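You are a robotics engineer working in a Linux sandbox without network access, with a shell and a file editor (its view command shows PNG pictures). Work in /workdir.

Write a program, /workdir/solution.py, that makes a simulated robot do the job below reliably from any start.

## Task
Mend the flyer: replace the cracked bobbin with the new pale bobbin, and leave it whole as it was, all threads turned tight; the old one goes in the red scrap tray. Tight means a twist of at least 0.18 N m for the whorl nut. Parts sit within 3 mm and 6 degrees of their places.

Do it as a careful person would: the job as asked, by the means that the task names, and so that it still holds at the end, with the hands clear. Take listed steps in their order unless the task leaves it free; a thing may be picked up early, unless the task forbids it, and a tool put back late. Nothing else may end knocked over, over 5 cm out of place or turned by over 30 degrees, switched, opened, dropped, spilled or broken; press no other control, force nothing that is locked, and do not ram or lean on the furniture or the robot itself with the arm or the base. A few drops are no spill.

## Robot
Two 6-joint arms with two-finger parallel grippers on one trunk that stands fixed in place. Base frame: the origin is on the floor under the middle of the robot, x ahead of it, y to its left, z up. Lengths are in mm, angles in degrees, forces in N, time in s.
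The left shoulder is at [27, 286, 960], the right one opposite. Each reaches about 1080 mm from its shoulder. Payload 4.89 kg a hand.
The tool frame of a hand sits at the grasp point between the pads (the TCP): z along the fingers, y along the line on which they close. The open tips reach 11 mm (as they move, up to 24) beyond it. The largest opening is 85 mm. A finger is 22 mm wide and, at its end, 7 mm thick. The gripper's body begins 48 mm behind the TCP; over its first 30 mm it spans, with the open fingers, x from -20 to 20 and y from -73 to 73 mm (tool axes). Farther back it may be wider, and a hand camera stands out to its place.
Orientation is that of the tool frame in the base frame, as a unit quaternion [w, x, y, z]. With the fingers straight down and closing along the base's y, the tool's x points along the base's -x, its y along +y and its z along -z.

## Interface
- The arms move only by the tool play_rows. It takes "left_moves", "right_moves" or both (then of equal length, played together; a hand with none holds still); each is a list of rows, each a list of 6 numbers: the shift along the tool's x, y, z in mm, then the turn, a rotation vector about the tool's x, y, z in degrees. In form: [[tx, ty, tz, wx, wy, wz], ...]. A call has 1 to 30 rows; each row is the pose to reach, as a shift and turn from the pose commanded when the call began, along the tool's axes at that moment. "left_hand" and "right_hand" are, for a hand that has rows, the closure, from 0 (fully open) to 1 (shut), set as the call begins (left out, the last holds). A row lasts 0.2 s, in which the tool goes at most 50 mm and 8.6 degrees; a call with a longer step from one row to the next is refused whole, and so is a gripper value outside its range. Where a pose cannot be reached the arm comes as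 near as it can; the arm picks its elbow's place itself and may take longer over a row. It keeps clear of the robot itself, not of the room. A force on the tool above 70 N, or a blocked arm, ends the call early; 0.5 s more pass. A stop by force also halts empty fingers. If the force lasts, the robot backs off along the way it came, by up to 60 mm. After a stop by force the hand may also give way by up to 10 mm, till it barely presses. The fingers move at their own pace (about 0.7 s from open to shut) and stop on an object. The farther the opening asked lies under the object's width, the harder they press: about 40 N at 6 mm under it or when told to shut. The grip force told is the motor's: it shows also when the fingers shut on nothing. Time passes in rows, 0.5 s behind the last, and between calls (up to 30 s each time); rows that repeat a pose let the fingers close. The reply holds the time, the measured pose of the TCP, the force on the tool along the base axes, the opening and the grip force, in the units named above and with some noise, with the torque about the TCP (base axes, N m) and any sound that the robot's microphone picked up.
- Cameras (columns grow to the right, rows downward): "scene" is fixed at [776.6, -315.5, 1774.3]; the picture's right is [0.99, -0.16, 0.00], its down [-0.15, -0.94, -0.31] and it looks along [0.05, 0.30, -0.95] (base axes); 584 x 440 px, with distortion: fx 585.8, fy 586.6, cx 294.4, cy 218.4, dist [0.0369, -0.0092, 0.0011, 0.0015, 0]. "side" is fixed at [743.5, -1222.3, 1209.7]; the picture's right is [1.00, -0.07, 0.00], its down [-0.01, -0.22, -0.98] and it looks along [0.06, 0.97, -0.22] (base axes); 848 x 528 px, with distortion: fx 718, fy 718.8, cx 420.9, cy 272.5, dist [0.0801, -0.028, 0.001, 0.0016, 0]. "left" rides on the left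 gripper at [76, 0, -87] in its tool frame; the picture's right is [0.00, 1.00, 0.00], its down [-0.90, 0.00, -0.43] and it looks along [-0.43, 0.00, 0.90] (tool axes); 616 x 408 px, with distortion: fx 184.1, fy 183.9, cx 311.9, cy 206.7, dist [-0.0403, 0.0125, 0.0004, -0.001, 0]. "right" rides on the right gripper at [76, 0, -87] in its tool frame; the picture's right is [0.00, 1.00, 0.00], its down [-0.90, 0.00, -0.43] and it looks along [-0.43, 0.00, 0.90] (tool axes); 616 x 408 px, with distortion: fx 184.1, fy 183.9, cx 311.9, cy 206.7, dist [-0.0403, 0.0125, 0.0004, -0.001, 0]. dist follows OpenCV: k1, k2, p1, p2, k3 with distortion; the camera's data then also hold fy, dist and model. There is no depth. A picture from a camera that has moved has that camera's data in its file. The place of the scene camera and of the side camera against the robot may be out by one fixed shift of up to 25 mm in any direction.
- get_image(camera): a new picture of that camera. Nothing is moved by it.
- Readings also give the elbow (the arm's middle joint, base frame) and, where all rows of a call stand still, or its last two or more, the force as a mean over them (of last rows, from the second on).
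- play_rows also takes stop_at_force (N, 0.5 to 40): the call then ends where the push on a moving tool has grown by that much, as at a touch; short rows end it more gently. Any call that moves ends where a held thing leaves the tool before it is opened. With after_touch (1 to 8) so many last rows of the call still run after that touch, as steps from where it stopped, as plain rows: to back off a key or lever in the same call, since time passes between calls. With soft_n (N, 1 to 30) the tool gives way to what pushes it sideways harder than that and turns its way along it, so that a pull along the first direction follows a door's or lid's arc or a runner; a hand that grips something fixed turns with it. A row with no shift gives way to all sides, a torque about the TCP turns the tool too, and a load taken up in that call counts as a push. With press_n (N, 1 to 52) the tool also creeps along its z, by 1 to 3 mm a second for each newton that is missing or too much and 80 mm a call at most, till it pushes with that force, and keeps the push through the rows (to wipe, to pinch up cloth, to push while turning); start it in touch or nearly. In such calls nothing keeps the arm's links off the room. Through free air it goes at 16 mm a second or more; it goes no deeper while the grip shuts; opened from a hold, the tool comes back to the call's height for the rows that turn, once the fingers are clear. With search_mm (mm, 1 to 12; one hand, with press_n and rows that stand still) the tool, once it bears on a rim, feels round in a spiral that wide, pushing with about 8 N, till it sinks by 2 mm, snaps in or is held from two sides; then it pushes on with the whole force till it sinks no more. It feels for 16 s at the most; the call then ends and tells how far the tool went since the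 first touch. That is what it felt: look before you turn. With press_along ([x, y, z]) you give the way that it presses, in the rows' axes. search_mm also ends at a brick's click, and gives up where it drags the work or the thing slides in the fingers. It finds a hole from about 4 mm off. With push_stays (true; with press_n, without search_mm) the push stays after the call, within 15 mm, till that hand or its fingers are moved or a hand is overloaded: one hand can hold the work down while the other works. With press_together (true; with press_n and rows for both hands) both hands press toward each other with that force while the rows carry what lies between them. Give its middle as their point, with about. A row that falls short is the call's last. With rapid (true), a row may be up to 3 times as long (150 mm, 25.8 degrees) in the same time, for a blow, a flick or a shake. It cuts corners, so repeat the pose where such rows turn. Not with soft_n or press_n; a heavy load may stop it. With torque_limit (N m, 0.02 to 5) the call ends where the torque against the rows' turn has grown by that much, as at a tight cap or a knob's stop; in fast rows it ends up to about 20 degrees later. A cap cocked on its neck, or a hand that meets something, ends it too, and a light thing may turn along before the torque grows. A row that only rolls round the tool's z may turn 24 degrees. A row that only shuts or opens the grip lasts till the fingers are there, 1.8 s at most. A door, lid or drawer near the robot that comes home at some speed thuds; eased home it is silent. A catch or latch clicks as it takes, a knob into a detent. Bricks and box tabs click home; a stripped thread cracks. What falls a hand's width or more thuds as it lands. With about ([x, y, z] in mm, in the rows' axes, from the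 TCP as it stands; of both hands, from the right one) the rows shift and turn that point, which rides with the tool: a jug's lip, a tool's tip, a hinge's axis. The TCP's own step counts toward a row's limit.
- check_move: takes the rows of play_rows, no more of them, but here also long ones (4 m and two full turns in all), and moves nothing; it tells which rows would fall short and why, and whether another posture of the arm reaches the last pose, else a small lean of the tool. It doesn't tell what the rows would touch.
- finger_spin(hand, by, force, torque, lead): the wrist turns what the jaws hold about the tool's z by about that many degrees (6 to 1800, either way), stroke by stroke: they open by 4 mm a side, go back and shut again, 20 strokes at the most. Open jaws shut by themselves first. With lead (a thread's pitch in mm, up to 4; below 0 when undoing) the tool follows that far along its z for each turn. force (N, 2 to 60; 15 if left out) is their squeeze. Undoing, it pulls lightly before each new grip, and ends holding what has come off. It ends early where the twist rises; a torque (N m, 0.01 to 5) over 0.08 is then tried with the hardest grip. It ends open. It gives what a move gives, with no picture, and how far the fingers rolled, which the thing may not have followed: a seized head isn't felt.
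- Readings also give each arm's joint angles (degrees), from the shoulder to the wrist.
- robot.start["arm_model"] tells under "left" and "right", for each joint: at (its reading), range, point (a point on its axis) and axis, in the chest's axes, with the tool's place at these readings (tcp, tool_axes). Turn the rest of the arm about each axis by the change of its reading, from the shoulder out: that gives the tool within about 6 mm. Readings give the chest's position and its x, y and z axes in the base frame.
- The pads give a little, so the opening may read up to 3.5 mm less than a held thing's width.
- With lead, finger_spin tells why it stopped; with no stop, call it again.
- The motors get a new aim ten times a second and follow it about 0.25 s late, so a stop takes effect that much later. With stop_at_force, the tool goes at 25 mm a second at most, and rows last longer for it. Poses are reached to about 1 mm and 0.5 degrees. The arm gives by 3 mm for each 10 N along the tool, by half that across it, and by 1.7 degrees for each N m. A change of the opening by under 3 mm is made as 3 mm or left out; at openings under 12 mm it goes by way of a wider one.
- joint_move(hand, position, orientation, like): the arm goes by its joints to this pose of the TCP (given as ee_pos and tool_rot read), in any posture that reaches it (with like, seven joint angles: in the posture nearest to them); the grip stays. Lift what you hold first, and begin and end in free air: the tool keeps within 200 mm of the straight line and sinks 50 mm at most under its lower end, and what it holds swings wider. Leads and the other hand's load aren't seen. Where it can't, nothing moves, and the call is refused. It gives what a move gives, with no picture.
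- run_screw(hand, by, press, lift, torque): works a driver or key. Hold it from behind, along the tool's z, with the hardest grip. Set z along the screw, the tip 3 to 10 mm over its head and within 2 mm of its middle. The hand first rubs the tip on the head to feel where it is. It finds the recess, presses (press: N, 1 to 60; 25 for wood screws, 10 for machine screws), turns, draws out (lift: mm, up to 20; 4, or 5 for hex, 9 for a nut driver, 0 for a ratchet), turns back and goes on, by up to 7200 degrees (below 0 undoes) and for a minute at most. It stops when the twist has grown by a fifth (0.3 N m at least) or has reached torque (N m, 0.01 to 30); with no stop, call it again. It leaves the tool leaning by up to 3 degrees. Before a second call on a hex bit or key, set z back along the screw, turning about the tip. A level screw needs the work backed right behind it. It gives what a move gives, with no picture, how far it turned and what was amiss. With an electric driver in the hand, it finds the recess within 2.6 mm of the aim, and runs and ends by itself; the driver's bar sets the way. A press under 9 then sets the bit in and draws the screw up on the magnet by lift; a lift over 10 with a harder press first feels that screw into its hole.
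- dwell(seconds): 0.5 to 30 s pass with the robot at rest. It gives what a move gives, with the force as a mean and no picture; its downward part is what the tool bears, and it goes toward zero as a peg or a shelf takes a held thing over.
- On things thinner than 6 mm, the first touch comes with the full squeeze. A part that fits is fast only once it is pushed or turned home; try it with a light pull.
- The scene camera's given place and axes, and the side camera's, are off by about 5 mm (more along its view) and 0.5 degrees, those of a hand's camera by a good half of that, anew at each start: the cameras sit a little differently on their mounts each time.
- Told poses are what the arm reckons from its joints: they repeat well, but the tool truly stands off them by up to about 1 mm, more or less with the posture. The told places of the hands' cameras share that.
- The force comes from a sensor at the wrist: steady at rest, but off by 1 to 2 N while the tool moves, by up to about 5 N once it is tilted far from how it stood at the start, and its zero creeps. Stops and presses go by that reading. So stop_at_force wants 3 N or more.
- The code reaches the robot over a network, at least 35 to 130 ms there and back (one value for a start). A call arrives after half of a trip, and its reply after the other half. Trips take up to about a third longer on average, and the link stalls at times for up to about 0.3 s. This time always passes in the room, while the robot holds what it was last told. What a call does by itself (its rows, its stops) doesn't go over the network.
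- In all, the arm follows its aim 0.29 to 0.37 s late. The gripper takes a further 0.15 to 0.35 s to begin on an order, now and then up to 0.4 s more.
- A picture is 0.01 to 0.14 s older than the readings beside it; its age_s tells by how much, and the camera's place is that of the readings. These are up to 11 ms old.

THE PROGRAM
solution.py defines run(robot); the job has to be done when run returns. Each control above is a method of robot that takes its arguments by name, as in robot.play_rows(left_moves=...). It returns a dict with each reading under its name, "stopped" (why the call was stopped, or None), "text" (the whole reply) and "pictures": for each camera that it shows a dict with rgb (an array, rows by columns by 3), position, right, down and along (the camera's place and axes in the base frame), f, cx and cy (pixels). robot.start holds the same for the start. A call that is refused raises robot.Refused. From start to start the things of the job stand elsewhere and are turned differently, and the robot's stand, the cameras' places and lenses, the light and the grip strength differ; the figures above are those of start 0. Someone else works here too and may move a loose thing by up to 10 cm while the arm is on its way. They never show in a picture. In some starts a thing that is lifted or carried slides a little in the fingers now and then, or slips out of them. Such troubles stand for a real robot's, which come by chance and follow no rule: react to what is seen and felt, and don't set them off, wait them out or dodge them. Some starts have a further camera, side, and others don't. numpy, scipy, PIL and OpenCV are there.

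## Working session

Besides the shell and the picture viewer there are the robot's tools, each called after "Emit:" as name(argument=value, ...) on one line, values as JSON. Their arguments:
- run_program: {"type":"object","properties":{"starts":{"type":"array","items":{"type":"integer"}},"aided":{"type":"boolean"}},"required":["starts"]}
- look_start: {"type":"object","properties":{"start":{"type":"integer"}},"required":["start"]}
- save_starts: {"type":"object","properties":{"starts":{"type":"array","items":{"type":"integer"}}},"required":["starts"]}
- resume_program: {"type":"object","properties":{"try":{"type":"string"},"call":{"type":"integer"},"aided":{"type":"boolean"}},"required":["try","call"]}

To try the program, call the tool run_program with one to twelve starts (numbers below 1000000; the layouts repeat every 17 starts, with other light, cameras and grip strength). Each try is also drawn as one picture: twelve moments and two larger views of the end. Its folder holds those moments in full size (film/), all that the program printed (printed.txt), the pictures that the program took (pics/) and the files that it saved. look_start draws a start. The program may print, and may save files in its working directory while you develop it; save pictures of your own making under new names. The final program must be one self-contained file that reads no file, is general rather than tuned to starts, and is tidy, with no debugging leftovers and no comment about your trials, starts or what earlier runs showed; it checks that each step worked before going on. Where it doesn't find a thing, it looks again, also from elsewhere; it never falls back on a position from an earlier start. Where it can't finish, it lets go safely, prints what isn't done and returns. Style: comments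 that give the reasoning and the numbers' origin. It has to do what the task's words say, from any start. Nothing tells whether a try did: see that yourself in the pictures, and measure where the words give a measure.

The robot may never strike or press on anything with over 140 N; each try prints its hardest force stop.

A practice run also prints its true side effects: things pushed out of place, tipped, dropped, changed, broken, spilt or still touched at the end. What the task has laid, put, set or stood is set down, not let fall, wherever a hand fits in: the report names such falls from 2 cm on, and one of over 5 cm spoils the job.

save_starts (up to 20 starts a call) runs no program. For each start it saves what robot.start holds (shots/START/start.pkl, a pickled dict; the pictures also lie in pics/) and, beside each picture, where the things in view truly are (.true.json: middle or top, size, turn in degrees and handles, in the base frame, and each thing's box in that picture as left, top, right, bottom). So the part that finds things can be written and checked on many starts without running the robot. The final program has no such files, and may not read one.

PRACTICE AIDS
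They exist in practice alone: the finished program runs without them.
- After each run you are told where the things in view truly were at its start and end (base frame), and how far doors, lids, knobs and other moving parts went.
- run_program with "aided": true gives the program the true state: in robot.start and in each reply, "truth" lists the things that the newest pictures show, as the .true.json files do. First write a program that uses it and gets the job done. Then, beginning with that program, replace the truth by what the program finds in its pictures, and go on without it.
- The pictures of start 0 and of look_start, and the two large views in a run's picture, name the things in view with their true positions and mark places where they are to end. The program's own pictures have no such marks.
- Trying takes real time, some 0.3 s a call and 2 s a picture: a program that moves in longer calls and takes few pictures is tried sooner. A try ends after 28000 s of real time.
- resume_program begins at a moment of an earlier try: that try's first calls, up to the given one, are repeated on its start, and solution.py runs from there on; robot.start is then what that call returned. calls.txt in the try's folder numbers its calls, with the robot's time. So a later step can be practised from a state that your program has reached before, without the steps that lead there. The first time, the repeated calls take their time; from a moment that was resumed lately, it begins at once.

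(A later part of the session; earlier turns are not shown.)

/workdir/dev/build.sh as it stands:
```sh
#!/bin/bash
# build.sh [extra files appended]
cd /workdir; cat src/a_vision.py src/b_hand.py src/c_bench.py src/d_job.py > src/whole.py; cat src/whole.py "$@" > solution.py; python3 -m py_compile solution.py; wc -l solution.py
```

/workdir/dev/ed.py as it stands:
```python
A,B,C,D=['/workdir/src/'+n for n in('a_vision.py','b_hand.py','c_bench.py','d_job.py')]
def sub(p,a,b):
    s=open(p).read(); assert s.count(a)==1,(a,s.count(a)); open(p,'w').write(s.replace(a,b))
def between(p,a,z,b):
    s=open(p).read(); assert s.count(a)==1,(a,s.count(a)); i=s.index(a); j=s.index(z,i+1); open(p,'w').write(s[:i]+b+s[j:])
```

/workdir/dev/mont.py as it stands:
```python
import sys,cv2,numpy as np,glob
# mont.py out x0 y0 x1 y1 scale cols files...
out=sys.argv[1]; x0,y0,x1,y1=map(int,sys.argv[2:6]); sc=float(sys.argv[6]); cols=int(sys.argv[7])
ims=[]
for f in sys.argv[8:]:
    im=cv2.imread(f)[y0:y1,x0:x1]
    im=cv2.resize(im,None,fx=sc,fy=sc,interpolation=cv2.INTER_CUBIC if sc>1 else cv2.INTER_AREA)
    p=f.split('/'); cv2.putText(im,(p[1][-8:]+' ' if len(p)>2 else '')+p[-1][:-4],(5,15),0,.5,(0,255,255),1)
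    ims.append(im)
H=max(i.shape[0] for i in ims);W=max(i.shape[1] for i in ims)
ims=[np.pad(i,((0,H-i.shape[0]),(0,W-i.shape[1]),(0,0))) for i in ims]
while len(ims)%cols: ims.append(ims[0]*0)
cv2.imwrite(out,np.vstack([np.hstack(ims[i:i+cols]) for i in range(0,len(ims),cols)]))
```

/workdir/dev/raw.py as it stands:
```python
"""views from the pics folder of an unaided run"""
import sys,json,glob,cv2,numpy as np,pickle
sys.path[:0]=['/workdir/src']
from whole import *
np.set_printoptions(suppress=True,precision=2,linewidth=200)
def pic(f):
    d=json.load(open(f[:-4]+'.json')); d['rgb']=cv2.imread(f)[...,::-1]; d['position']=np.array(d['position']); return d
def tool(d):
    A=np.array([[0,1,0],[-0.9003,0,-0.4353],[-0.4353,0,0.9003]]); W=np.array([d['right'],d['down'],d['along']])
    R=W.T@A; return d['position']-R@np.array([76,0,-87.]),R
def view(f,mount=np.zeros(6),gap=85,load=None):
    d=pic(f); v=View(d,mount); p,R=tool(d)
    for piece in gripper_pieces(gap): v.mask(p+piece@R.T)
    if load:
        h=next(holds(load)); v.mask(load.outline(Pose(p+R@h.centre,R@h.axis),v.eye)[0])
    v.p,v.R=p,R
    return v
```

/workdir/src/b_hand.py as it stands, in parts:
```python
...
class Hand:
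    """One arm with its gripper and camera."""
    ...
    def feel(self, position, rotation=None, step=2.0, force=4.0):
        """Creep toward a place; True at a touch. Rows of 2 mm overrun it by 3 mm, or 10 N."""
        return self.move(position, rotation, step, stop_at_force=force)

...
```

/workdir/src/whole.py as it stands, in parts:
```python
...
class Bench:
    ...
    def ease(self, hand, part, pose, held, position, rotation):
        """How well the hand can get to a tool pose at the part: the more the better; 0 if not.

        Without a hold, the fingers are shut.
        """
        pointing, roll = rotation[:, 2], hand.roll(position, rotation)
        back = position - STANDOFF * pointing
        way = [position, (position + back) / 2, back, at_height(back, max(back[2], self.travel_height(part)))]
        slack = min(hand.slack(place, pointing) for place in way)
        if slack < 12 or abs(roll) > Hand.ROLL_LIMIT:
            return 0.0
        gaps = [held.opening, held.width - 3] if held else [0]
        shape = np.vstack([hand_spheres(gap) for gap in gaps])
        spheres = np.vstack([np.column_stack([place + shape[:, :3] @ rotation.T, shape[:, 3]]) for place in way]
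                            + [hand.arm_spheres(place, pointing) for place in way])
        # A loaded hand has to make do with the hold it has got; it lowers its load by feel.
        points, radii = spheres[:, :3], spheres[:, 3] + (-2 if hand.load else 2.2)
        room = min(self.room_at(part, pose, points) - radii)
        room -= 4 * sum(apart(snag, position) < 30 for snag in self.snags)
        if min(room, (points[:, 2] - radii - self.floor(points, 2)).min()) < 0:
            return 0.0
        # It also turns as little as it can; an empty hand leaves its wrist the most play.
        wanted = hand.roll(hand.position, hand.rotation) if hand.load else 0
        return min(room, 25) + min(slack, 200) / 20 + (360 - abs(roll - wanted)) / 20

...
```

Emit:
run_program(starts=[209,213,214,215,216,217,218,219,220])

```text
start 209: the program ran to its end; ended at 657 s after 374 calls; force stops 0; side effects: none; picture: runs/033_start209/film.png
truly, at the start (base frame, mm): spinning flyer middle [836.0, 161.0, 836.0], turned -47.0 degrees; pale bobbin middle [628.0, 354.0, 788.0], turned -19.0 degrees; nylon spacer middle [841.0, 165.0, 888.0], turned -47.0 degrees; grooved whorl middle [841.0, 165.0, 902.0], turned -47.0 degrees; whorl nut middle [841.0, 165.0, 918.0], turned -47.0 degrees; cracked bobbin middle [841.0, 165.0, 844.0], turned -47.0 degrees; red scrap tray top [968.0, -14.0, 752.0], turned -136.0 degrees
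truly, at the end (base frame, mm): spinning flyer middle [837.0, 161.0, 836.0], turned -47.0 degrees; pale bobbin middle [842.0, 166.0, 844.0], turned -54.0 degrees; nylon spacer middle [842.0, 165.0, 888.0], turned 5.0 degrees; grooved whorl middle [842.0, 165.0, 902.0], turned -51.0 degrees; whorl nut middle [842.0, 165.0, 918.0], turned -16.0 degrees; cracked bobbin middle [965.0, -14.0, 792.0], turned -47.0 degrees; red scrap tray top [968.0, -14.0, 752.0], turned -136.0 degrees
Setback: the nylon spacer has slipped out of the fingers.
The whorl nut is turned on with 0.37 N m.
The flyer is mended, and the cracked bobbin is in the scrap tray.

start 213: the program ran to its end; ended at 587 s after 342 calls; force stops 0; side effects: none; picture: runs/033_start213/film.png
truly, at the start (base frame, mm): spinning flyer middle [693.0, -88.0, 836.0], turned -92.0 degrees; pale bobbin middle [682.0, 119.0, 788.0], turned -92.0 degrees; nylon spacer middle [699.0, -88.0, 888.0], turned -92.0 degrees; grooved whorl middle [699.0, -88.0, 902.0], turned -92.0 degrees; whorl nut middle [699.0, -88.0, 918.0], turned -92.0 degrees; cracked bobbin middle [699.0, -88.0, 844.0], turned -92.0 degrees; red scrap tray top [944.0, -248.0, 752.0], turned -138.0 degrees
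truly, at the end (base frame, mm): spinning flyer middle [693.0, -88.0, 836.0], turned -92.0 degrees; pale bobbin middle [699.0, -88.0, 844.0], turned -47.0 degrees; nylon spacer middle [699.0, -88.0, 888.0], turned -93.0 degrees; grooved whorl middle [699.0, -88.0, 902.0], turned -92.0 degrees; whorl nut middle [699.0, -88.0, 918.0], turned -62.0 degrees; cracked bobbin middle [941.0, -248.0, 792.0], turned -122.0 degrees; red scrap tray top [944.0, -248.0, 752.0], turned -138.0 degrees
The whorl nut is turned on with 0.40 N m.
The flyer is mended, and the cracked bobbin is in the scrap tray.

start 214: the program ran to its end; ended at 637 s after 378 calls; force stops 0; side effects: none; picture: runs/033_start214/film.png
truly, at the start (base frame, mm): spinning flyer middle [715.0, -127.0, 836.0], turned -47.0 degrees; pale bobbin middle [590.0, 114.0, 788.0], turned 174.0 degrees; nylon spacer middle [719.0, -123.0, 888.0], turned -47.0 degrees; grooved whorl middle [719.0, -123.0, 902.0], turned -47.0 degrees; whorl nut middle [719.0, -123.0, 918.0], turned -47.0 degrees; cracked bobbin middle [719.0, -123.0, 844.0], turned -47.0 degrees; red scrap tray top [896.0, -235.0, 752.0], turned -133.0 degrees
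truly, at the end (base frame, mm): spinning flyer middle [715.0, -128.0, 836.0], turned -47.0 degrees; pale bobbin middle [719.0, -124.0, 844.0], turned 114.0 degrees; nylon spacer middle [719.0, -123.0, 888.0], turned -48.0 degrees; grooved whorl middle [720.0, -123.0, 902.0], turned -18.0 degrees; whorl nut middle [719.0, -123.0, 918.0], turned 2.0 degrees; cracked bobbin middle [897.0, -238.0, 792.0], turned -77.0 degrees; red scrap tray top [896.0, -235.0, 752.0], turned -133.0 degrees
Setback: the hand has no room with the cracked bobbin.
The whorl nut is turned on with 0.38 N m.
The flyer is mended, and the cracked bobbin is in the scrap tray.

start 215: the program ran to its end; ended at 623 s after 373 calls; force stops 0; side effects: none; picture: runs/033_start215/film.png
truly, at the start (base frame, mm): spinning flyer middle [685.0, -18.0, 836.0], turned -97.0 degrees; pale bobbin middle [706.0, 227.0, 788.0], turned -97.0 degrees; nylon spacer middle [692.0, -19.0, 888.0], turned -97.0 degrees; grooved whorl middle [692.0, -19.0, 902.0], turned -97.0 degrees; whorl nut middle [692.0, -19.0, 918.0], turned -97.0 degrees; cracked bobbin middle [692.0, -19.0, 844.0], turned -97.0 degrees; red scrap tray top [935.0, -167.0, 752.0], turned -135.0 degrees; flyer leaflet middle [964.0, 251.0, 873.0], turned -41.0 degrees
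truly, at the end (base frame, mm): spinning flyer middle [683.0, -19.0, 836.0], turned -96.0 degrees; pale bobbin middle [689.0, -20.0, 844.0], turned -53.0 degrees; nylon spacer middle [689.0, -20.0, 888.0], turned -93.0 degrees; grooved whorl middle [690.0, -20.0, 902.0], turned -93.0 degrees; whorl nut middle [689.0, -20.0, 918.0], turned -67.0 degrees; cracked bobbin middle [938.0, -167.0, 792.0], turned -142.0 degrees; red scrap tray top [935.0, -167.0, 752.0], turned -135.0 degrees
The whorl nut is turned on with 0.40 N m.
The flyer is mended, and the cracked bobbin is in the scrap tray.

start 216: the program ran to its end; ended at 693 s after 441 calls; force stops 0; side effects: none; picture: runs/033_start216/film.png
truly, at the start (base frame, mm): spinning flyer middle [608.0, -58.0, 836.0], turned -71.0 degrees; pale bobbin middle [707.0, 117.0, 788.0], turned -81.0 degrees; nylon spacer middle [614.0, -56.0, 888.0], turned -71.0 degrees; grooved whorl middle [614.0, -56.0, 902.0], turned -71.0 degrees; whorl nut middle [614.0, -56.0, 918.0], turned -71.0 degrees; cracked bobbin middle [614.0, -56.0, 844.0], turned -71.0 degrees; red scrap tray top [907.0, -182.0, 752.0], turned -134.0 degrees; blue work board middle [699.0, -52.0, 744.0], turned -44.0 degrees
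truly, at the end (base frame, mm): spinning flyer middle [608.0, -52.0, 836.0], turned -70.0 degrees; pale bobbin middle [613.0, -50.0, 844.0], turned -18.0 degrees; nylon spacer middle [613.0, -49.0, 888.0], turned -70.0 degrees; grooved whorl middle [614.0, -50.0, 902.0], turned -71.0 degrees; whorl nut middle [614.0, -50.0, 918.0], turned -25.0 degrees; cracked bobbin middle [904.0, -181.0, 792.0], turned -86.0 degrees; red scrap tray top [907.0, -181.0, 752.0], turned -134.0 degrees
The whorl nut is turned on with 0.38 N m.
The flyer is mended, and the cracked bobbin is in the scrap tray.

start 217: the program ran to its end; ended at 678 s after 395 calls; force stops 0; side effects: none; picture: runs/033_start217/film.png
truly, at the start (base frame, mm): spinning flyer middle [754.0, 172.0, 836.0], turned -103.0 degrees; pale bobbin middle [692.0, 334.0, 788.0], turned -140.0 degrees; nylon spacer middle [760.0, 171.0, 888.0], turned -103.0 degrees; grooved whorl middle [760.0, 171.0, 902.0], turned -103.0 degrees; whorl nut middle [760.0, 171.0, 918.0], turned -103.0 degrees; cracked bobbin middle [760.0, 171.0, 844.0], turned -103.0 degrees; red scrap tray top [948.0, -37.0, 752.0], turned -137.0 degrees
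truly, at the end (base frame, mm): spinning flyer middle [754.0, 172.0, 836.0], turned -104.0 degrees; pale bobbin middle [760.0, 171.0, 844.0], turned -85.0 degrees; nylon spacer middle [761.0, 171.0, 888.0], turned -110.0 degrees; grooved whorl middle [760.0, 171.0, 902.0], turned -108.0 degrees; whorl nut middle [760.0, 170.0, 918.0], turned -49.0 degrees; cracked bobbin middle [945.0, -38.0, 792.0], turned -58.0 degrees; red scrap tray top [948.0, -37.0, 752.0], turned -137.0 degrees
Setback: the nylon spacer was not between the fingers as they shut.
The whorl nut is turned on with 0.37 N m.
The flyer is mended, and the cracked bobbin is in the scrap tray.

start 218: the program ran to its end; ended at 674 s after 380 calls; force stops 0; side effects: none; picture: runs/033_start218/film.png
truly, at the start (base frame, mm): spinning flyer middle [726.0, 5.0, 836.0], turned -23.0 degrees; pale bobbin middle [606.0, 237.0, 788.0], turned 135.0 degrees; nylon spacer middle [728.0, 11.0, 888.0], turned -23.0 degrees; grooved whorl middle [728.0, 11.0, 902.0], turned -23.0 degrees; whorl nut middle [728.0, 11.0, 918.0], turned -23.0 degrees; cracked bobbin middle [728.0, 11.0, 844.0], turned -23.0 degrees; red scrap tray top [871.0, -117.0, 752.0], turned -136.0 degrees
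truly, at the end (base frame, mm): spinning flyer middle [726.0, 5.0, 836.0], turned -23.0 degrees; pale bobbin middle [729.0, 10.0, 844.0], turned 122.0 degrees; nylon spacer middle [729.0, 10.0, 888.0], turned -68.0 degrees; grooved whorl middle [728.0, 11.0, 902.0], turned -24.0 degrees; whorl nut middle [729.0, 11.0, 918.0], turned 9.0 degrees; cracked bobbin middle [868.0, -115.0, 792.0], turned -31.0 degrees; red scrap tray top [871.0, -117.0, 752.0], turned -136.0 degrees
The whorl nut is turned on with 0.37 N m.
The flyer is mended, and the cracked bobbin is in the scrap tray.

start 219: the program ran to its end; ended at 595 s after 345 calls; force stops 0; side effects: none; picture: runs/033_start219/film.png
truly, at the start (base frame, mm): spinning flyer middle [798.0, -75.0, 836.0], turned -38.0 degrees; pale bobbin middle [712.0, 109.0, 788.0], turned -151.0 degrees; nylon spacer middle [802.0, -70.0, 888.0], turned -38.0 degrees; grooved whorl middle [802.0, -70.0, 902.0], turned -38.0 degrees; whorl nut middle [802.0, -70.0, 918.0], turned -38.0 degrees; cracked bobbin middle [802.0, -70.0, 844.0], turned -38.0 degrees; red scrap tray top [909.0, -193.0, 752.0], turned -132.0 degrees; blue work board middle [697.0, -69.0, 744.0], turned -42.0 degrees
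truly, at the end (base frame, mm): spinning flyer middle [798.0, -75.0, 836.0], turned -38.0 degrees; pale bobbin middle [802.0, -70.0, 844.0], turned 149.0 degrees; nylon spacer middle [801.0, -70.0, 888.0], turned -17.0 degrees; grooved whorl middle [801.0, -70.0, 902.0], turned -38.0 degrees; whorl nut middle [802.0, -70.0, 918.0], turned 7.0 degrees; cracked bobbin middle [907.0, -193.0, 792.0], turned -38.0 degrees; red scrap tray top [909.0, -193.0, 752.0], turned -132.0 degrees
The whorl nut is turned on with 0.37 N m.
The flyer is mended, and the cracked bobbin is in the scrap tray.

start 220: the program ran to its end; ended at 740 s after 390 calls; force stops 0; side effects: none; picture: runs/033_start220/film.png
truly, at the start (base frame, mm): spinning flyer middle [720.0, 0.0, 836.0], turned -21.0 degrees; pale bobbin middle [652.0, 272.0, 788.0], turned -97.0 degrees; nylon spacer middle [723.0, 6.0, 888.0], turned -21.0 degrees; grooved whorl middle [723.0, 6.0, 902.0], turned -21.0 degrees; whorl nut middle [723.0, 6.0, 918.0], turned -21.0 degrees; cracked bobbin middle [723.0, 6.0, 844.0], turned -21.0 degrees; red scrap tray top [985.0, -125.0, 752.0], turned -133.0 degrees
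truly, at the end (base frame, mm): spinning flyer middle [720.0, 0.0, 836.0], turned -21.0 degrees; pale bobbin middle [722.0, 6.0, 844.0], turned -113.0 degrees; nylon spacer middle [722.0, 6.0, 888.0], turned -21.0 degrees; grooved whorl middle [722.0, 6.0, 902.0], turned -67.0 degrees; whorl nut middle [722.0, 6.0, 918.0], turned 44.0 degrees; cracked bobbin middle [984.0, -124.0, 792.0], turned -6.0 degrees; red scrap tray top [984.0, -125.0, 752.0], turned -133.0 degrees
The whorl nut is turned on with 0.37 N m.
The flyer is mended, and the cracked bobbin is in the scrap tray.
```

```bash
cd /workdir && cp solution.py dev/good_033.py; cat > dev/lst.py <<'E'
import sys; sys.path[:0]=['/workdir/dev']
from raw import *
d='/workdir/runs/'+sys.argv[1]
F=[f for f in sorted(glob.glob(d+'/pics/*.png')) if '/000' not in f]
calls=[l.split() for l in open(d+'/calls.txt') if 'get_image' in l]
print(len(F),len(calls)); last=None
for f,c in zip(F,calls):
    p,R=tool(pic(f))
    if last is None or np.linalg.norm(p-last)>2.5: print(f'{c[0]}@{c[1]} {f.split("/")[-1][:5]} {p.round().astype(int)} lean{np.degrees(np.arccos(min(1,-R[2,2]))):.0f}',end=' | ')
    last=p
print()
E
for s in 214 216 217; do python3 dev/lst.py 033_start$s; done
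```

```text
65 65
3@4.0 003_s [ 434 -155 1667] lean44 | 9@19.4 011_r [ 729 -121 1047] lean0 | 12@24.9 015_r [ 718 -125  953] lean1 | 21@38.0 026_r [ 718 -121  984] lean1 | 100@172.9 124_r [551 -18 819] lean0 | 103@179.6 127_r [ 719 -122  983] lean0 | 115@199.9 141_r [640  13 815] lean1 | 118@203.8 145_r [ 718 -122  985] lean0 | 130@224.8 159_r [431  14 817] lean1 | 133@229.8 162_r [ 905 -229  982] lean1 | 135@231.9 164_r [ 715 -121  984] lean1 | 149@257.8 180_r [503  61 876] lean0 | 154@266.4 185_r [505  57 937] lean1 | 163@285.2 196_r [ 718 -122  983] lean0 | 165@287.2 198_r [ 896 -235  985] lean0 | 168@292.1 201_r [504  57 876] lean1 | 172@298.4 205_r [503  58 831] lean1 | 181@312.8 215_r [ 893 -235  881] lean1 | 186@319.0 221_r [599 119 876] lean1 | 190@325.3 225_r [588 115 832] lean0 | 194@330.6 229_r [ 719 -121 1030] lean0 | 196@331.8 231_r [ 719 -121 1015] lean0 | 209@353.7 245_r [ 719 -125  954] lean1 | 219@366.9 256_r [431  14 818] lean0 | 223@372.9 260_r [430  13 773] lean0 | 227@378.2 265_r [ 718 -123  983] lean0 | 229@379.4 267_r [ 717 -122  957] lean0 | 239@394.0 277_r [ 719 -124  955] lean0 | 249@406.0 288_r [640  15 815] lean0 | 253@412.4 292_r [640  14 770] lean0 | 257@417.1 296_r [ 719 -122  984] lean0 | 259@418.3 299_r [ 719 -122  954] lean0 | 281@447.9 322_r [551 -17 819] lean1 | 285@453.6 326_r [550 -17 774] lean0 | 289@458.1 330_r [ 717 -122  984] lean0 | 291@459.3 332_r [ 718 -121  958] lean1 | 359@601.2 405_r [ 719 -123  954] lean0 | 370@617.0 417_r [ 895 -239  937] lean0 | 
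56 56
3@4.4 003_s [ 785  -68 1637] lean33 | 9@21.1 011_r [ 606  -60 1048] lean0 | 12@26.6 015_r [611 -59 954] lean1 | 21@39.7 026_r [613 -53 984] lean1 | 100@180.5 123_r [564 129 819] lean0 | 104@188.4 127_r [612 -54 984] lean0 | 116@209.2 141_r [788 -64 814] lean0 | 119@213.0 145_r [611 -53 984] lean0 | 131@234.4 158_r [458  70 818] lean0 | 134@239.3 162_r [ 895 -190  985] lean1 | 136@243.3 164_r [611 -62 982] lean10 | 149@269.2 179_r [ 900 -190  880] lean9 | 154@275.2 184_r [700 115 876] lean0 | 158@281.9 189_r [705 118 831] lean0 | 162@287.2 193_r [ 611  -55 1029] lean0 | 164@288.5 195_r [ 612  -55 1015] lean0 | 269@402.1 306_r [612 -55 955] lean0 | 279@415.7 317_r [457  69 818] lean1 | 283@421.4 321_r [458  72 774] lean0 | 287@426.4 325_r [614 -49 983] lean0 | 289@427.6 327_r [612 -48 958] lean0 | 300@443.4 339_r [614 -51 954] lean0 | 310@456.3 350_r [789 -64 815] lean1 | 314@462.7 354_r [788 -63 770] lean0 | 318@467.5 358_r [612 -49 985] lean0 | 320@468.7 360_r [613 -48 954] lean0 | 334@487.5 375_r [614 -51 955] lean0 | 344@500.9 385_r [562 131 819] lean0 | 348@506.8 390_r [562 130 773] lean0 | 352@511.6 394_r [613 -49 985] lean0 | 354@512.9 396_r [613 -49 957] lean0 | 422@656.6 468_r [614 -51 954] lean0 | 433@672.9 480_r [ 885 -188  937] lean0 | 
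75 75
3@4.1 003_s [ 562  -17 1677] lean44 | 9@19.9 011_l [ 758  167 1048] lean0 | 12@25.3 015_l [758 171 955] lean0 | 16@28.6 019_l [757 174 955] lean0 | 18@30.3 022_l [759 173 955] lean1 | 21@39.6 026_l [759 170 985] lean1 | 98@180.0 122_l [584 221 820] lean0 | 101@186.7 125_l [759 171 984] lean0 | 113@207.1 139_l [762  -1 816] lean1 | 116@210.7 142_l [759 170 985] lean0 | 128@231.9 156_l [625 149 819] lean0 | 131@235.8 159_l [825  21 985] lean1 | 133@241.7 162_l [763 198 984] lean30 | 146@267.4 176_l [925 -18 872] lean30 | 151@273.5 182_l [690 337 877] lean0 | 155@279.9 186_l [690 334 832] lean0 | 159@285.3 191_l [ 759  169 1030] lean0 | 161@286.5 193_l [ 760  169 1017] lean0 | 172@304.9 205_l [761 168 954] lean1 | 182@317.6 216_l [624 148 818] lean1 | 191@332.8 225_l [626 146 865] lean0 | 193@334.6 228_l [624 148 865] lean0 | 202@349.6 237_l [627 146 955] lean0 | 213@368.7 249_l [550 163 866] lean0 | 222@383.7 259_l [759 169 984] lean0 | 225@387.3 262_l [548 164 818] lean0 | 229@393.7 267_l [547 163 774] lean1 | 233@398.5 271_l [758 171 985] lean0 | 235@399.7 273_l [758 169 958] lean0 | 246@414.4 285_l [761 169 955] lean0 | 250@417.5 289_l [760 172 955] lean0 | 256@427.1 295_l [762  -2 815] lean0 | 260@433.5 299_l [760  -1 770] lean0 | 264@438.1 304_l [758 171 984] lean1 | 266@439.3 306_l [758 170 954] lean1 | 276@453.0 316_l [761 168 954] lean1 | 280@456.3 320_l [759 171 955] lean0 | 286@466.2 327_l [580 224 819] lean1 | 290@472.1 331_l [581 224 774] lean0 | 294@476.9 335_l [760 170 984] lean0 | 296@478.1 337_l [760 171 959] lean0 | 362@618.8 408_l [760 170 955] lean1 | 368@623.5 414_l [762 171 955] lean0 | 373@637.0 420_r [ 698  118 1043] lean0 | 376@643.2 423_r [722 137 954] lean1 | 387@658.1 434_r [853 -78 936] lean0 | 
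```

```bash
cd /workdir && P=runs/033_start216/pics; ls $P | grep png | sed -n 19,28p | tr '\n' ' '; python3 dev/mont.py /tmp/m.png 208 110 418 320 2.5 3 $P/{189,191,193,195,196,306}_right.png; sed -n 164,268p runs/033_start216/calls.txt | awk '{printf "%.1f ", $2-p; p=$2}'
```

```text
179_right.png 180_right.png 184_right.png 189_right.png 193_right.png 195_right.png 196_right.png 306_right.png 308_right.png 310_right.png 288.5 0.4 1.2 3.2 0.9 1.0 0.9 1.2 0.9 1.0 0.9 1.2 0.9 0.9 1.0 3.2 0.9 0.9 1.0 1.1 0.9 1.0 1.4 0.9 0.9 1.2 0.9 1.0 0.9 1.3 1.0 0.9 0.9 1.2 0.9 0.9 1.0 1.1 0.9 1.0 0.9 1.6 0.9 1.0 1.1 1.0 0.9 0.9 1.2 0.9 0.9 1.0 1.4 0.9 0.9 1.2 0.9 0.9 1.0 1.3 0.9 1.0 0.9 1.6 1.0 0.9 0.9 1.1 1.0 0.9 1.0 2.2 1.0 0.9 0.9 1.2 1.0 0.9 0.9 1.6 1.0 0.9 1.1 0.9 1.0 0.9 1.3 0.9 1.1 0.9 1.2 0.9 1.0 0.9 1.3 0.9 1.0 0.9 1.1 1.8 1.3 1.3 1.2 2.3 1.0 [ WARN:0@0.017] global loadsave.cpp:275 findDecoder imread_('runs/033_start216/pics/191_right.png'): can't open/read file: check file path/integrity
Traceback (most recent call last):
  File "/workdir/dev/mont.py", line 6, in <module>
    im=cv2.imread(f)[y0:y1,x0:x1]
       ~~~~~~~~~~~~~^^^^^^^^^^^^^
TypeError: 'NoneType' object is not subscriptable
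```

View /tmp/m.png

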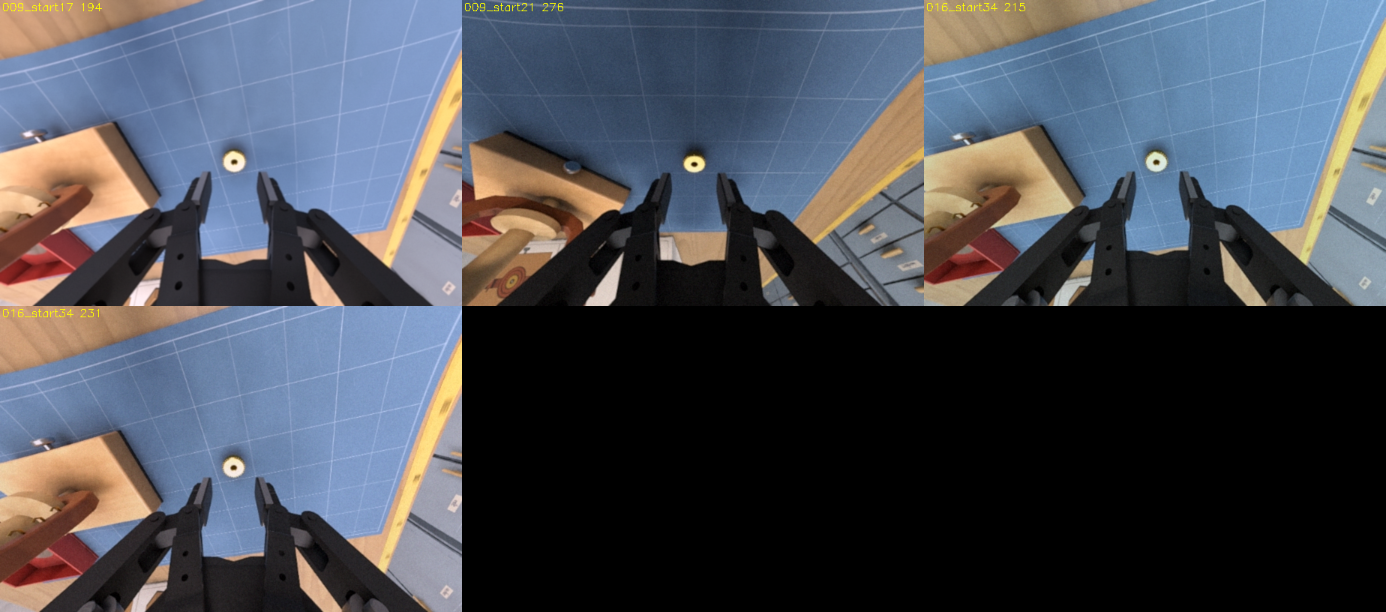

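```bash
cd /workdir && P=runs/033_start216/pics; python3 dev/mont.py /tmp/m.png 208 110 418 320 2.4 3 $P/{189,193,195}_right.png; python3 - <<'E'
import sys; sys.path.insert(0,'dev')
from ed import *
sub(C,'''        if slack < 12 or abs(roll) > Hand.ROLL_LIMIT:
''','''        # A loaded hand has to make do with the hold it has got, so its margins are 4 mm less.
        leeway = 4.0 if hand.load else 0.0
        if slack + leeway < 12 or abs(roll) > Hand.ROLL_LIMIT:
''')
sub(C,'''        # A loaded hand has to make do with the hold it has got; it lowers its load by feel.
        points, radii = spheres[:, :3], spheres[:, 3] + (-2 if hand.load else 2.2)
''','''        points, radii = spheres[:, :3], spheres[:, 3] + 2.2 - leeway
''')
E
dev/build.sh dev/harness.py
```

```text
1694 solution.py
```

View /tmp/m.png

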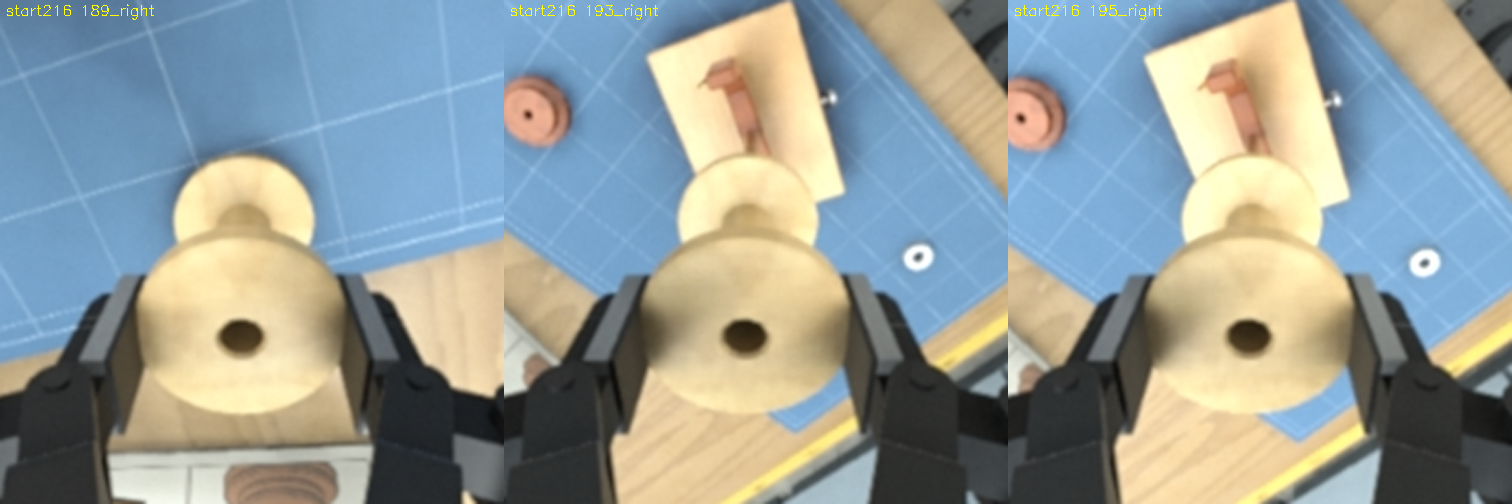

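Emit:
run_program(starts=[216,214], aided=true)

```text
start 216: the program ran to its end; ended at 605 s after 344 calls; force stops 0; side effects: none; picture: runs/034_start216/film.png
truly, at the start (base frame, mm): spinning flyer middle [608.0, -58.0, 836.0], turned -71.0 degrees; pale bobbin middle [707.0, 117.0, 788.0], turned -81.0 degrees; nylon spacer middle [614.0, -56.0, 888.0], turned -71.0 degrees; grooved whorl middle [614.0, -56.0, 902.0], turned -71.0 degrees; whorl nut middle [614.0, -56.0, 918.0], turned -71.0 degrees; cracked bobbin middle [614.0, -56.0, 844.0], turned -71.0 degrees; red scrap tray top [907.0, -182.0, 752.0], turned -134.0 degrees; blue work board middle [699.0, -52.0, 744.0], turned -44.0 degrees
truly, at the end (base frame, mm): spinning flyer middle [608.0, -57.0, 836.0], turned -70.0 degrees; pale bobbin middle [614.0, -54.0, 844.0], turned -19.0 degrees; nylon spacer middle [613.0, -54.0, 888.0], turned -71.0 degrees; grooved whorl middle [613.0, -54.0, 902.0], turned -70.0 degrees; whorl nut middle [614.0, -54.0, 918.0], turned -29.0 degrees; cracked bobbin middle [905.0, -181.0, 792.0], turned -85.0 degrees; red scrap tray top [907.0, -182.0, 752.0], turned -134.0 degrees

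start 214: the program ran to its end; ended at 590 s after 340 calls; force stops 0; side effects: none; picture: runs/034_start214/film.png
truly, at the start (base frame, mm): spinning flyer middle [715.0, -127.0, 836.0], turned -47.0 degrees; pale bobbin middle [590.0, 114.0, 788.0], turned 174.0 degrees; nylon spacer middle [719.0, -123.0, 888.0], turned -47.0 degrees; grooved whorl middle [719.0, -123.0, 902.0], turned -47.0 degrees; whorl nut middle [719.0, -123.0, 918.0], turned -47.0 degrees; cracked bobbin middle [719.0, -123.0, 844.0], turned -47.0 degrees; red scrap tray top [896.0, -235.0, 752.0], turned -133.0 degrees
truly, at the end (base frame, mm): spinning flyer middle [714.0, -128.0, 836.0], turned -47.0 degrees; pale bobbin middle [720.0, -124.0, 844.0], turned 114.0 degrees; nylon spacer middle [719.0, -124.0, 888.0], turned -48.0 degrees; grooved whorl middle [719.0, -124.0, 902.0], turned -18.0 degrees; whorl nut middle [719.0, -123.0, 918.0], turned 4.0 degrees; cracked bobbin middle [896.0, -237.0, 792.0], turned -61.0 degrees; red scrap tray top [896.0, -235.0, 752.0], turned -133.0 degrees
```

```bash
cd /workdir && n=$(grep -n 'follow_slide' runs/034_start216/out.txt | head -1 | cut -d: -f1); sed -n "$((n-8)),$((n+12))p" runs/034_start216/out.txt | cut -c1-230; grep 'calibrate\[' runs/034_start216/out.txt; cat > dev/s_x.py <<'E'
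def _scenario(P):
    print(P.start['text'])
E
dev/build.sh dev/harness.py dev/s_res.py dev/s_x.py
```

```text
   . 157 t285.2 r move<feel<pick n12 p[706.7, 117.4, 831.9] F[0.2, -0.1, 0.4] M0.01 gap71.6/0.1 j1.1 
   . 158 t287.4 r grip<pick<fetch n1 p[706.7, 117.4, 832.2] F[0.2, 0.3, 0.3] M0.01 gap53.6/33.5 j1.1 
   . 160 t288.8 r move<back_off<pick n3 p[706.6, 117.4, 877.4] F[0.4, 0.0, 0.9] M0.0 gap53.6/33.0 j1.1 
[151-160 t288.8] pick[right,pale bobbin,Hold([ 0.   0.  44.2],[ 0.  0. -1.],56,8)] -> True truth [707.0, 117.0, 833.0] 0 held Hold([ 0.   0.6 43.9],[-0. -0. -1.],56,8.0) at [706.5 117.7 833.5]
   . 161 t290.4 r move<travel<slide_on n4 p[706.7, 117.2, 1029.5] F[0.9, -0.1, -0.7] M0.0 gap53.6/33.5 j1.1 
   . 162 t292.7 r move<travel<slide_on n8 p[614.2, -55.2, 1030.6] F[0.2, 0.2, -0.2] M0.02 gap53.6/33.8 j-68.6 
[163-163 t292.7] track[Box([613.8 -53.9 776.3],110.5)] -> True 
   . 164 t294.0 r move<slide_on<put_on n1 p[614.0, -53.9, 1016.1] F[0.0, 0.5, 0.2] M0.03 gap53.3/34.0 j-68.5 
[164-165 t294.0] follow_slide[right] -> [-0.02 -0.56  1.  ] truth [614.0, -53.0, 972.0] 0 held Hold([-0.8  0.6 44. ],[ 0. -0. -1.],56,8.0) at [613.7 -53.  972.1]
[166-166 t294.0] track[Box([613.9 -53.4 776.3],110.4)] -> True 
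   . 167 t295.8 r move<settle<slide_on n1 p[614.3, -53.8, 1016.3] F[0.6, 0.3, 0.5] M0.02 gap53.3/33.6 j-67.8 
   . 168 t300.5 r move<feel<slide_on n20 p[614.5, -54.2, 936.6] F[-0.5, 0.3, 0.5] M0.01 gap53.3/33.4 j-67.8 
   . 169 t303.5 r move<feel<slide_on n11 p[614.4, -54.3, 893.0] F[-0.1, -0.3, 1.0] M0.01 gap53.3/32.9 j-68.4 
   . 170 t305.2 r move<feel<slide_on n9 p[614.4, -54.4, 888.3] F[0.5, 0.3, 1.3] M0.0 gap53.3/32.7 j-68.4 stopped in row 6 (right hand): the force on the tool changed
   . 171 t306.5 r release<slide_on<put_on n1 p[614.4, -54.4, 888.3] F[0.5, 0.3, 0.6] M0.01 gap69.1/0.0 j-68.4 
   . 172 t308.1 r move<back_off<slide_on n4 p[614.4, -53.9, 933.5] F[0.6, 0.2, -0.6] M-0.02 gap69.1/0.1 j-68.3 
[160-172 t308.1] slide_on[right,96] -> None 
   . 173 t309.2 r move<travel<look_around n2 p[614.1, -53.8, 985.3] F[-0.1, -0.3, 0.0] M0.0 gap69.1/0.1 j-68.3 
   . 174 t311.5 r move<travel<look_around n8 p[614.1, -53.0, 985.3] F[0.4, -0.4, 0.2] M0.01 gap85.1/0.1 j-134.8 
   . 175 t312.5 r move<travel<look_around n1 p[614.0, -53.6, 954.9] F[0.1, 0.9, 0.2] M0.02 gap85.1/0.0 j-135.2 
   . 177 t314.1 r <genexpr><twist<look_around n4 p[613.9, -53.6, 955.0] F[0.3, 0.2, 0.4] M0.0 gap85.1/0.0 j-45.1 
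[6-18 t30.6] calibrate[right] -> True mount [ 1.39  2.56  0.2  -0.27  0.02  0.04] Box([613.8 -54.9 776.3],109.7) Box([698.8 -50.3 748.3],136.5) truth [614.0, -56.0, 918.0]
1725 solution.py
```

Emit:
resume_program(try="033_start216", call=167, aided=true)

```text
start 216: the program ran to its end; ended at 293 s after 0 calls; force stops 0; side effects: flyer bobbin is still touched; picture: runs/035_start216/film.png
truly, at the start (base frame, mm): spinning flyer middle [608.0, -58.0, 836.0], turned -71.0 degrees; pale bobbin middle [707.0, 117.0, 788.0], turned -81.0 degrees; nylon spacer middle [614.0, -56.0, 888.0], turned -71.0 degrees; grooved whorl middle [614.0, -56.0, 902.0], turned -71.0 degrees; whorl nut middle [614.0, -56.0, 918.0], turned -71.0 degrees; cracked bobbin middle [614.0, -56.0, 844.0], turned -71.0 degrees; red scrap tray top [907.0, -182.0, 752.0], turned -134.0 degrees; blue work board middle [699.0, -52.0, 744.0], turned -44.0 degrees
truly, at the end (base frame, mm): spinning flyer middle [607.0, -57.0, 836.0], turned -71.0 degrees; pale bobbin middle [614.0, -54.0, 931.0], turned -18.0 degrees; nylon spacer middle [459.0, 70.0, 752.0], turned -56.0 degrees; grooved whorl middle [789.0, -65.0, 757.0], turned -71.0 degrees; whorl nut middle [563.0, 130.0, 755.0], turned 3.0 degrees; cracked bobbin middle [904.0, -182.0, 792.0], turned -86.0 degrees; red scrap tray top [907.0, -182.0, 752.0], turned -134.0 degrees; blue work board middle [699.0, -52.0, 744.0], turned -44.0 degrees; scrap tray middle [907.0, -182.0, 763.0], turned -44.0 degrees; flyer leaflet middle [988.0, 131.0, 873.0], turned -57.0 degrees
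```

```bash
cd /workdir && ls && wc -l src/*.py && cat runs/035_start216/out.txt | tail -60
```

```text
__pycache__
dev
pics
runs
shots
solution.py
src
start0
   512 src/a_vision.py
   220 src/b_hand.py
   259 src/c_bench.py
   627 src/d_job.py
  1618 src/whole.py
  3236 total
clock: 293.3
left_ee_pos: [419.7, 469.5, 1180.2]
left_tool_rot: [0.0, -0.256, 0.967, 0.0]
left_contact_force: [0.1, -0.6, -0.9]
left_moment: [0.09, 0.01, 0.0]
left_finger_gap: 85.1
left_grip_force: 0.1
left_joint angles: [-29.5, -20.5, 0.0, 101.1, 80.5, 90.0, 0.2]
left_elbow: [-66.1, 340.9, 1357.9]
right_ee_pos: [613.5, -53.9, 975.1]
right_tool_rot: [0.002, 0.709, -0.705, 0.002]
right_contact_force: [1.0, -0.4, 0.3]
right_moment: [-0.05, 0.18, 0.0]
right_finger_gap: 53.3
right_grip_force: 33.3
right_joint angles: [22.0, 25.1, 0.0, 83.9, 108.9, 90.4, -68.3]
right_elbow: [224.0, -346.1, 1345.2]
right joints allow a turn about the tool's z of: [240.0, -100.0]
chest position: [0.1, 0.0, 960.0]
chest axes: [[1.0, 0.0, -0.0001], [0.0, 1.0, 0.0], [0.0001, 0.0, 1.0]]
stopped in row 13 (right hand): the force on the tool changed by as much as was asked; the commanded pose now lies on the row's line, as far along as the tool got
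cpu 0 calls 0 pics 0 clock 293.3
```

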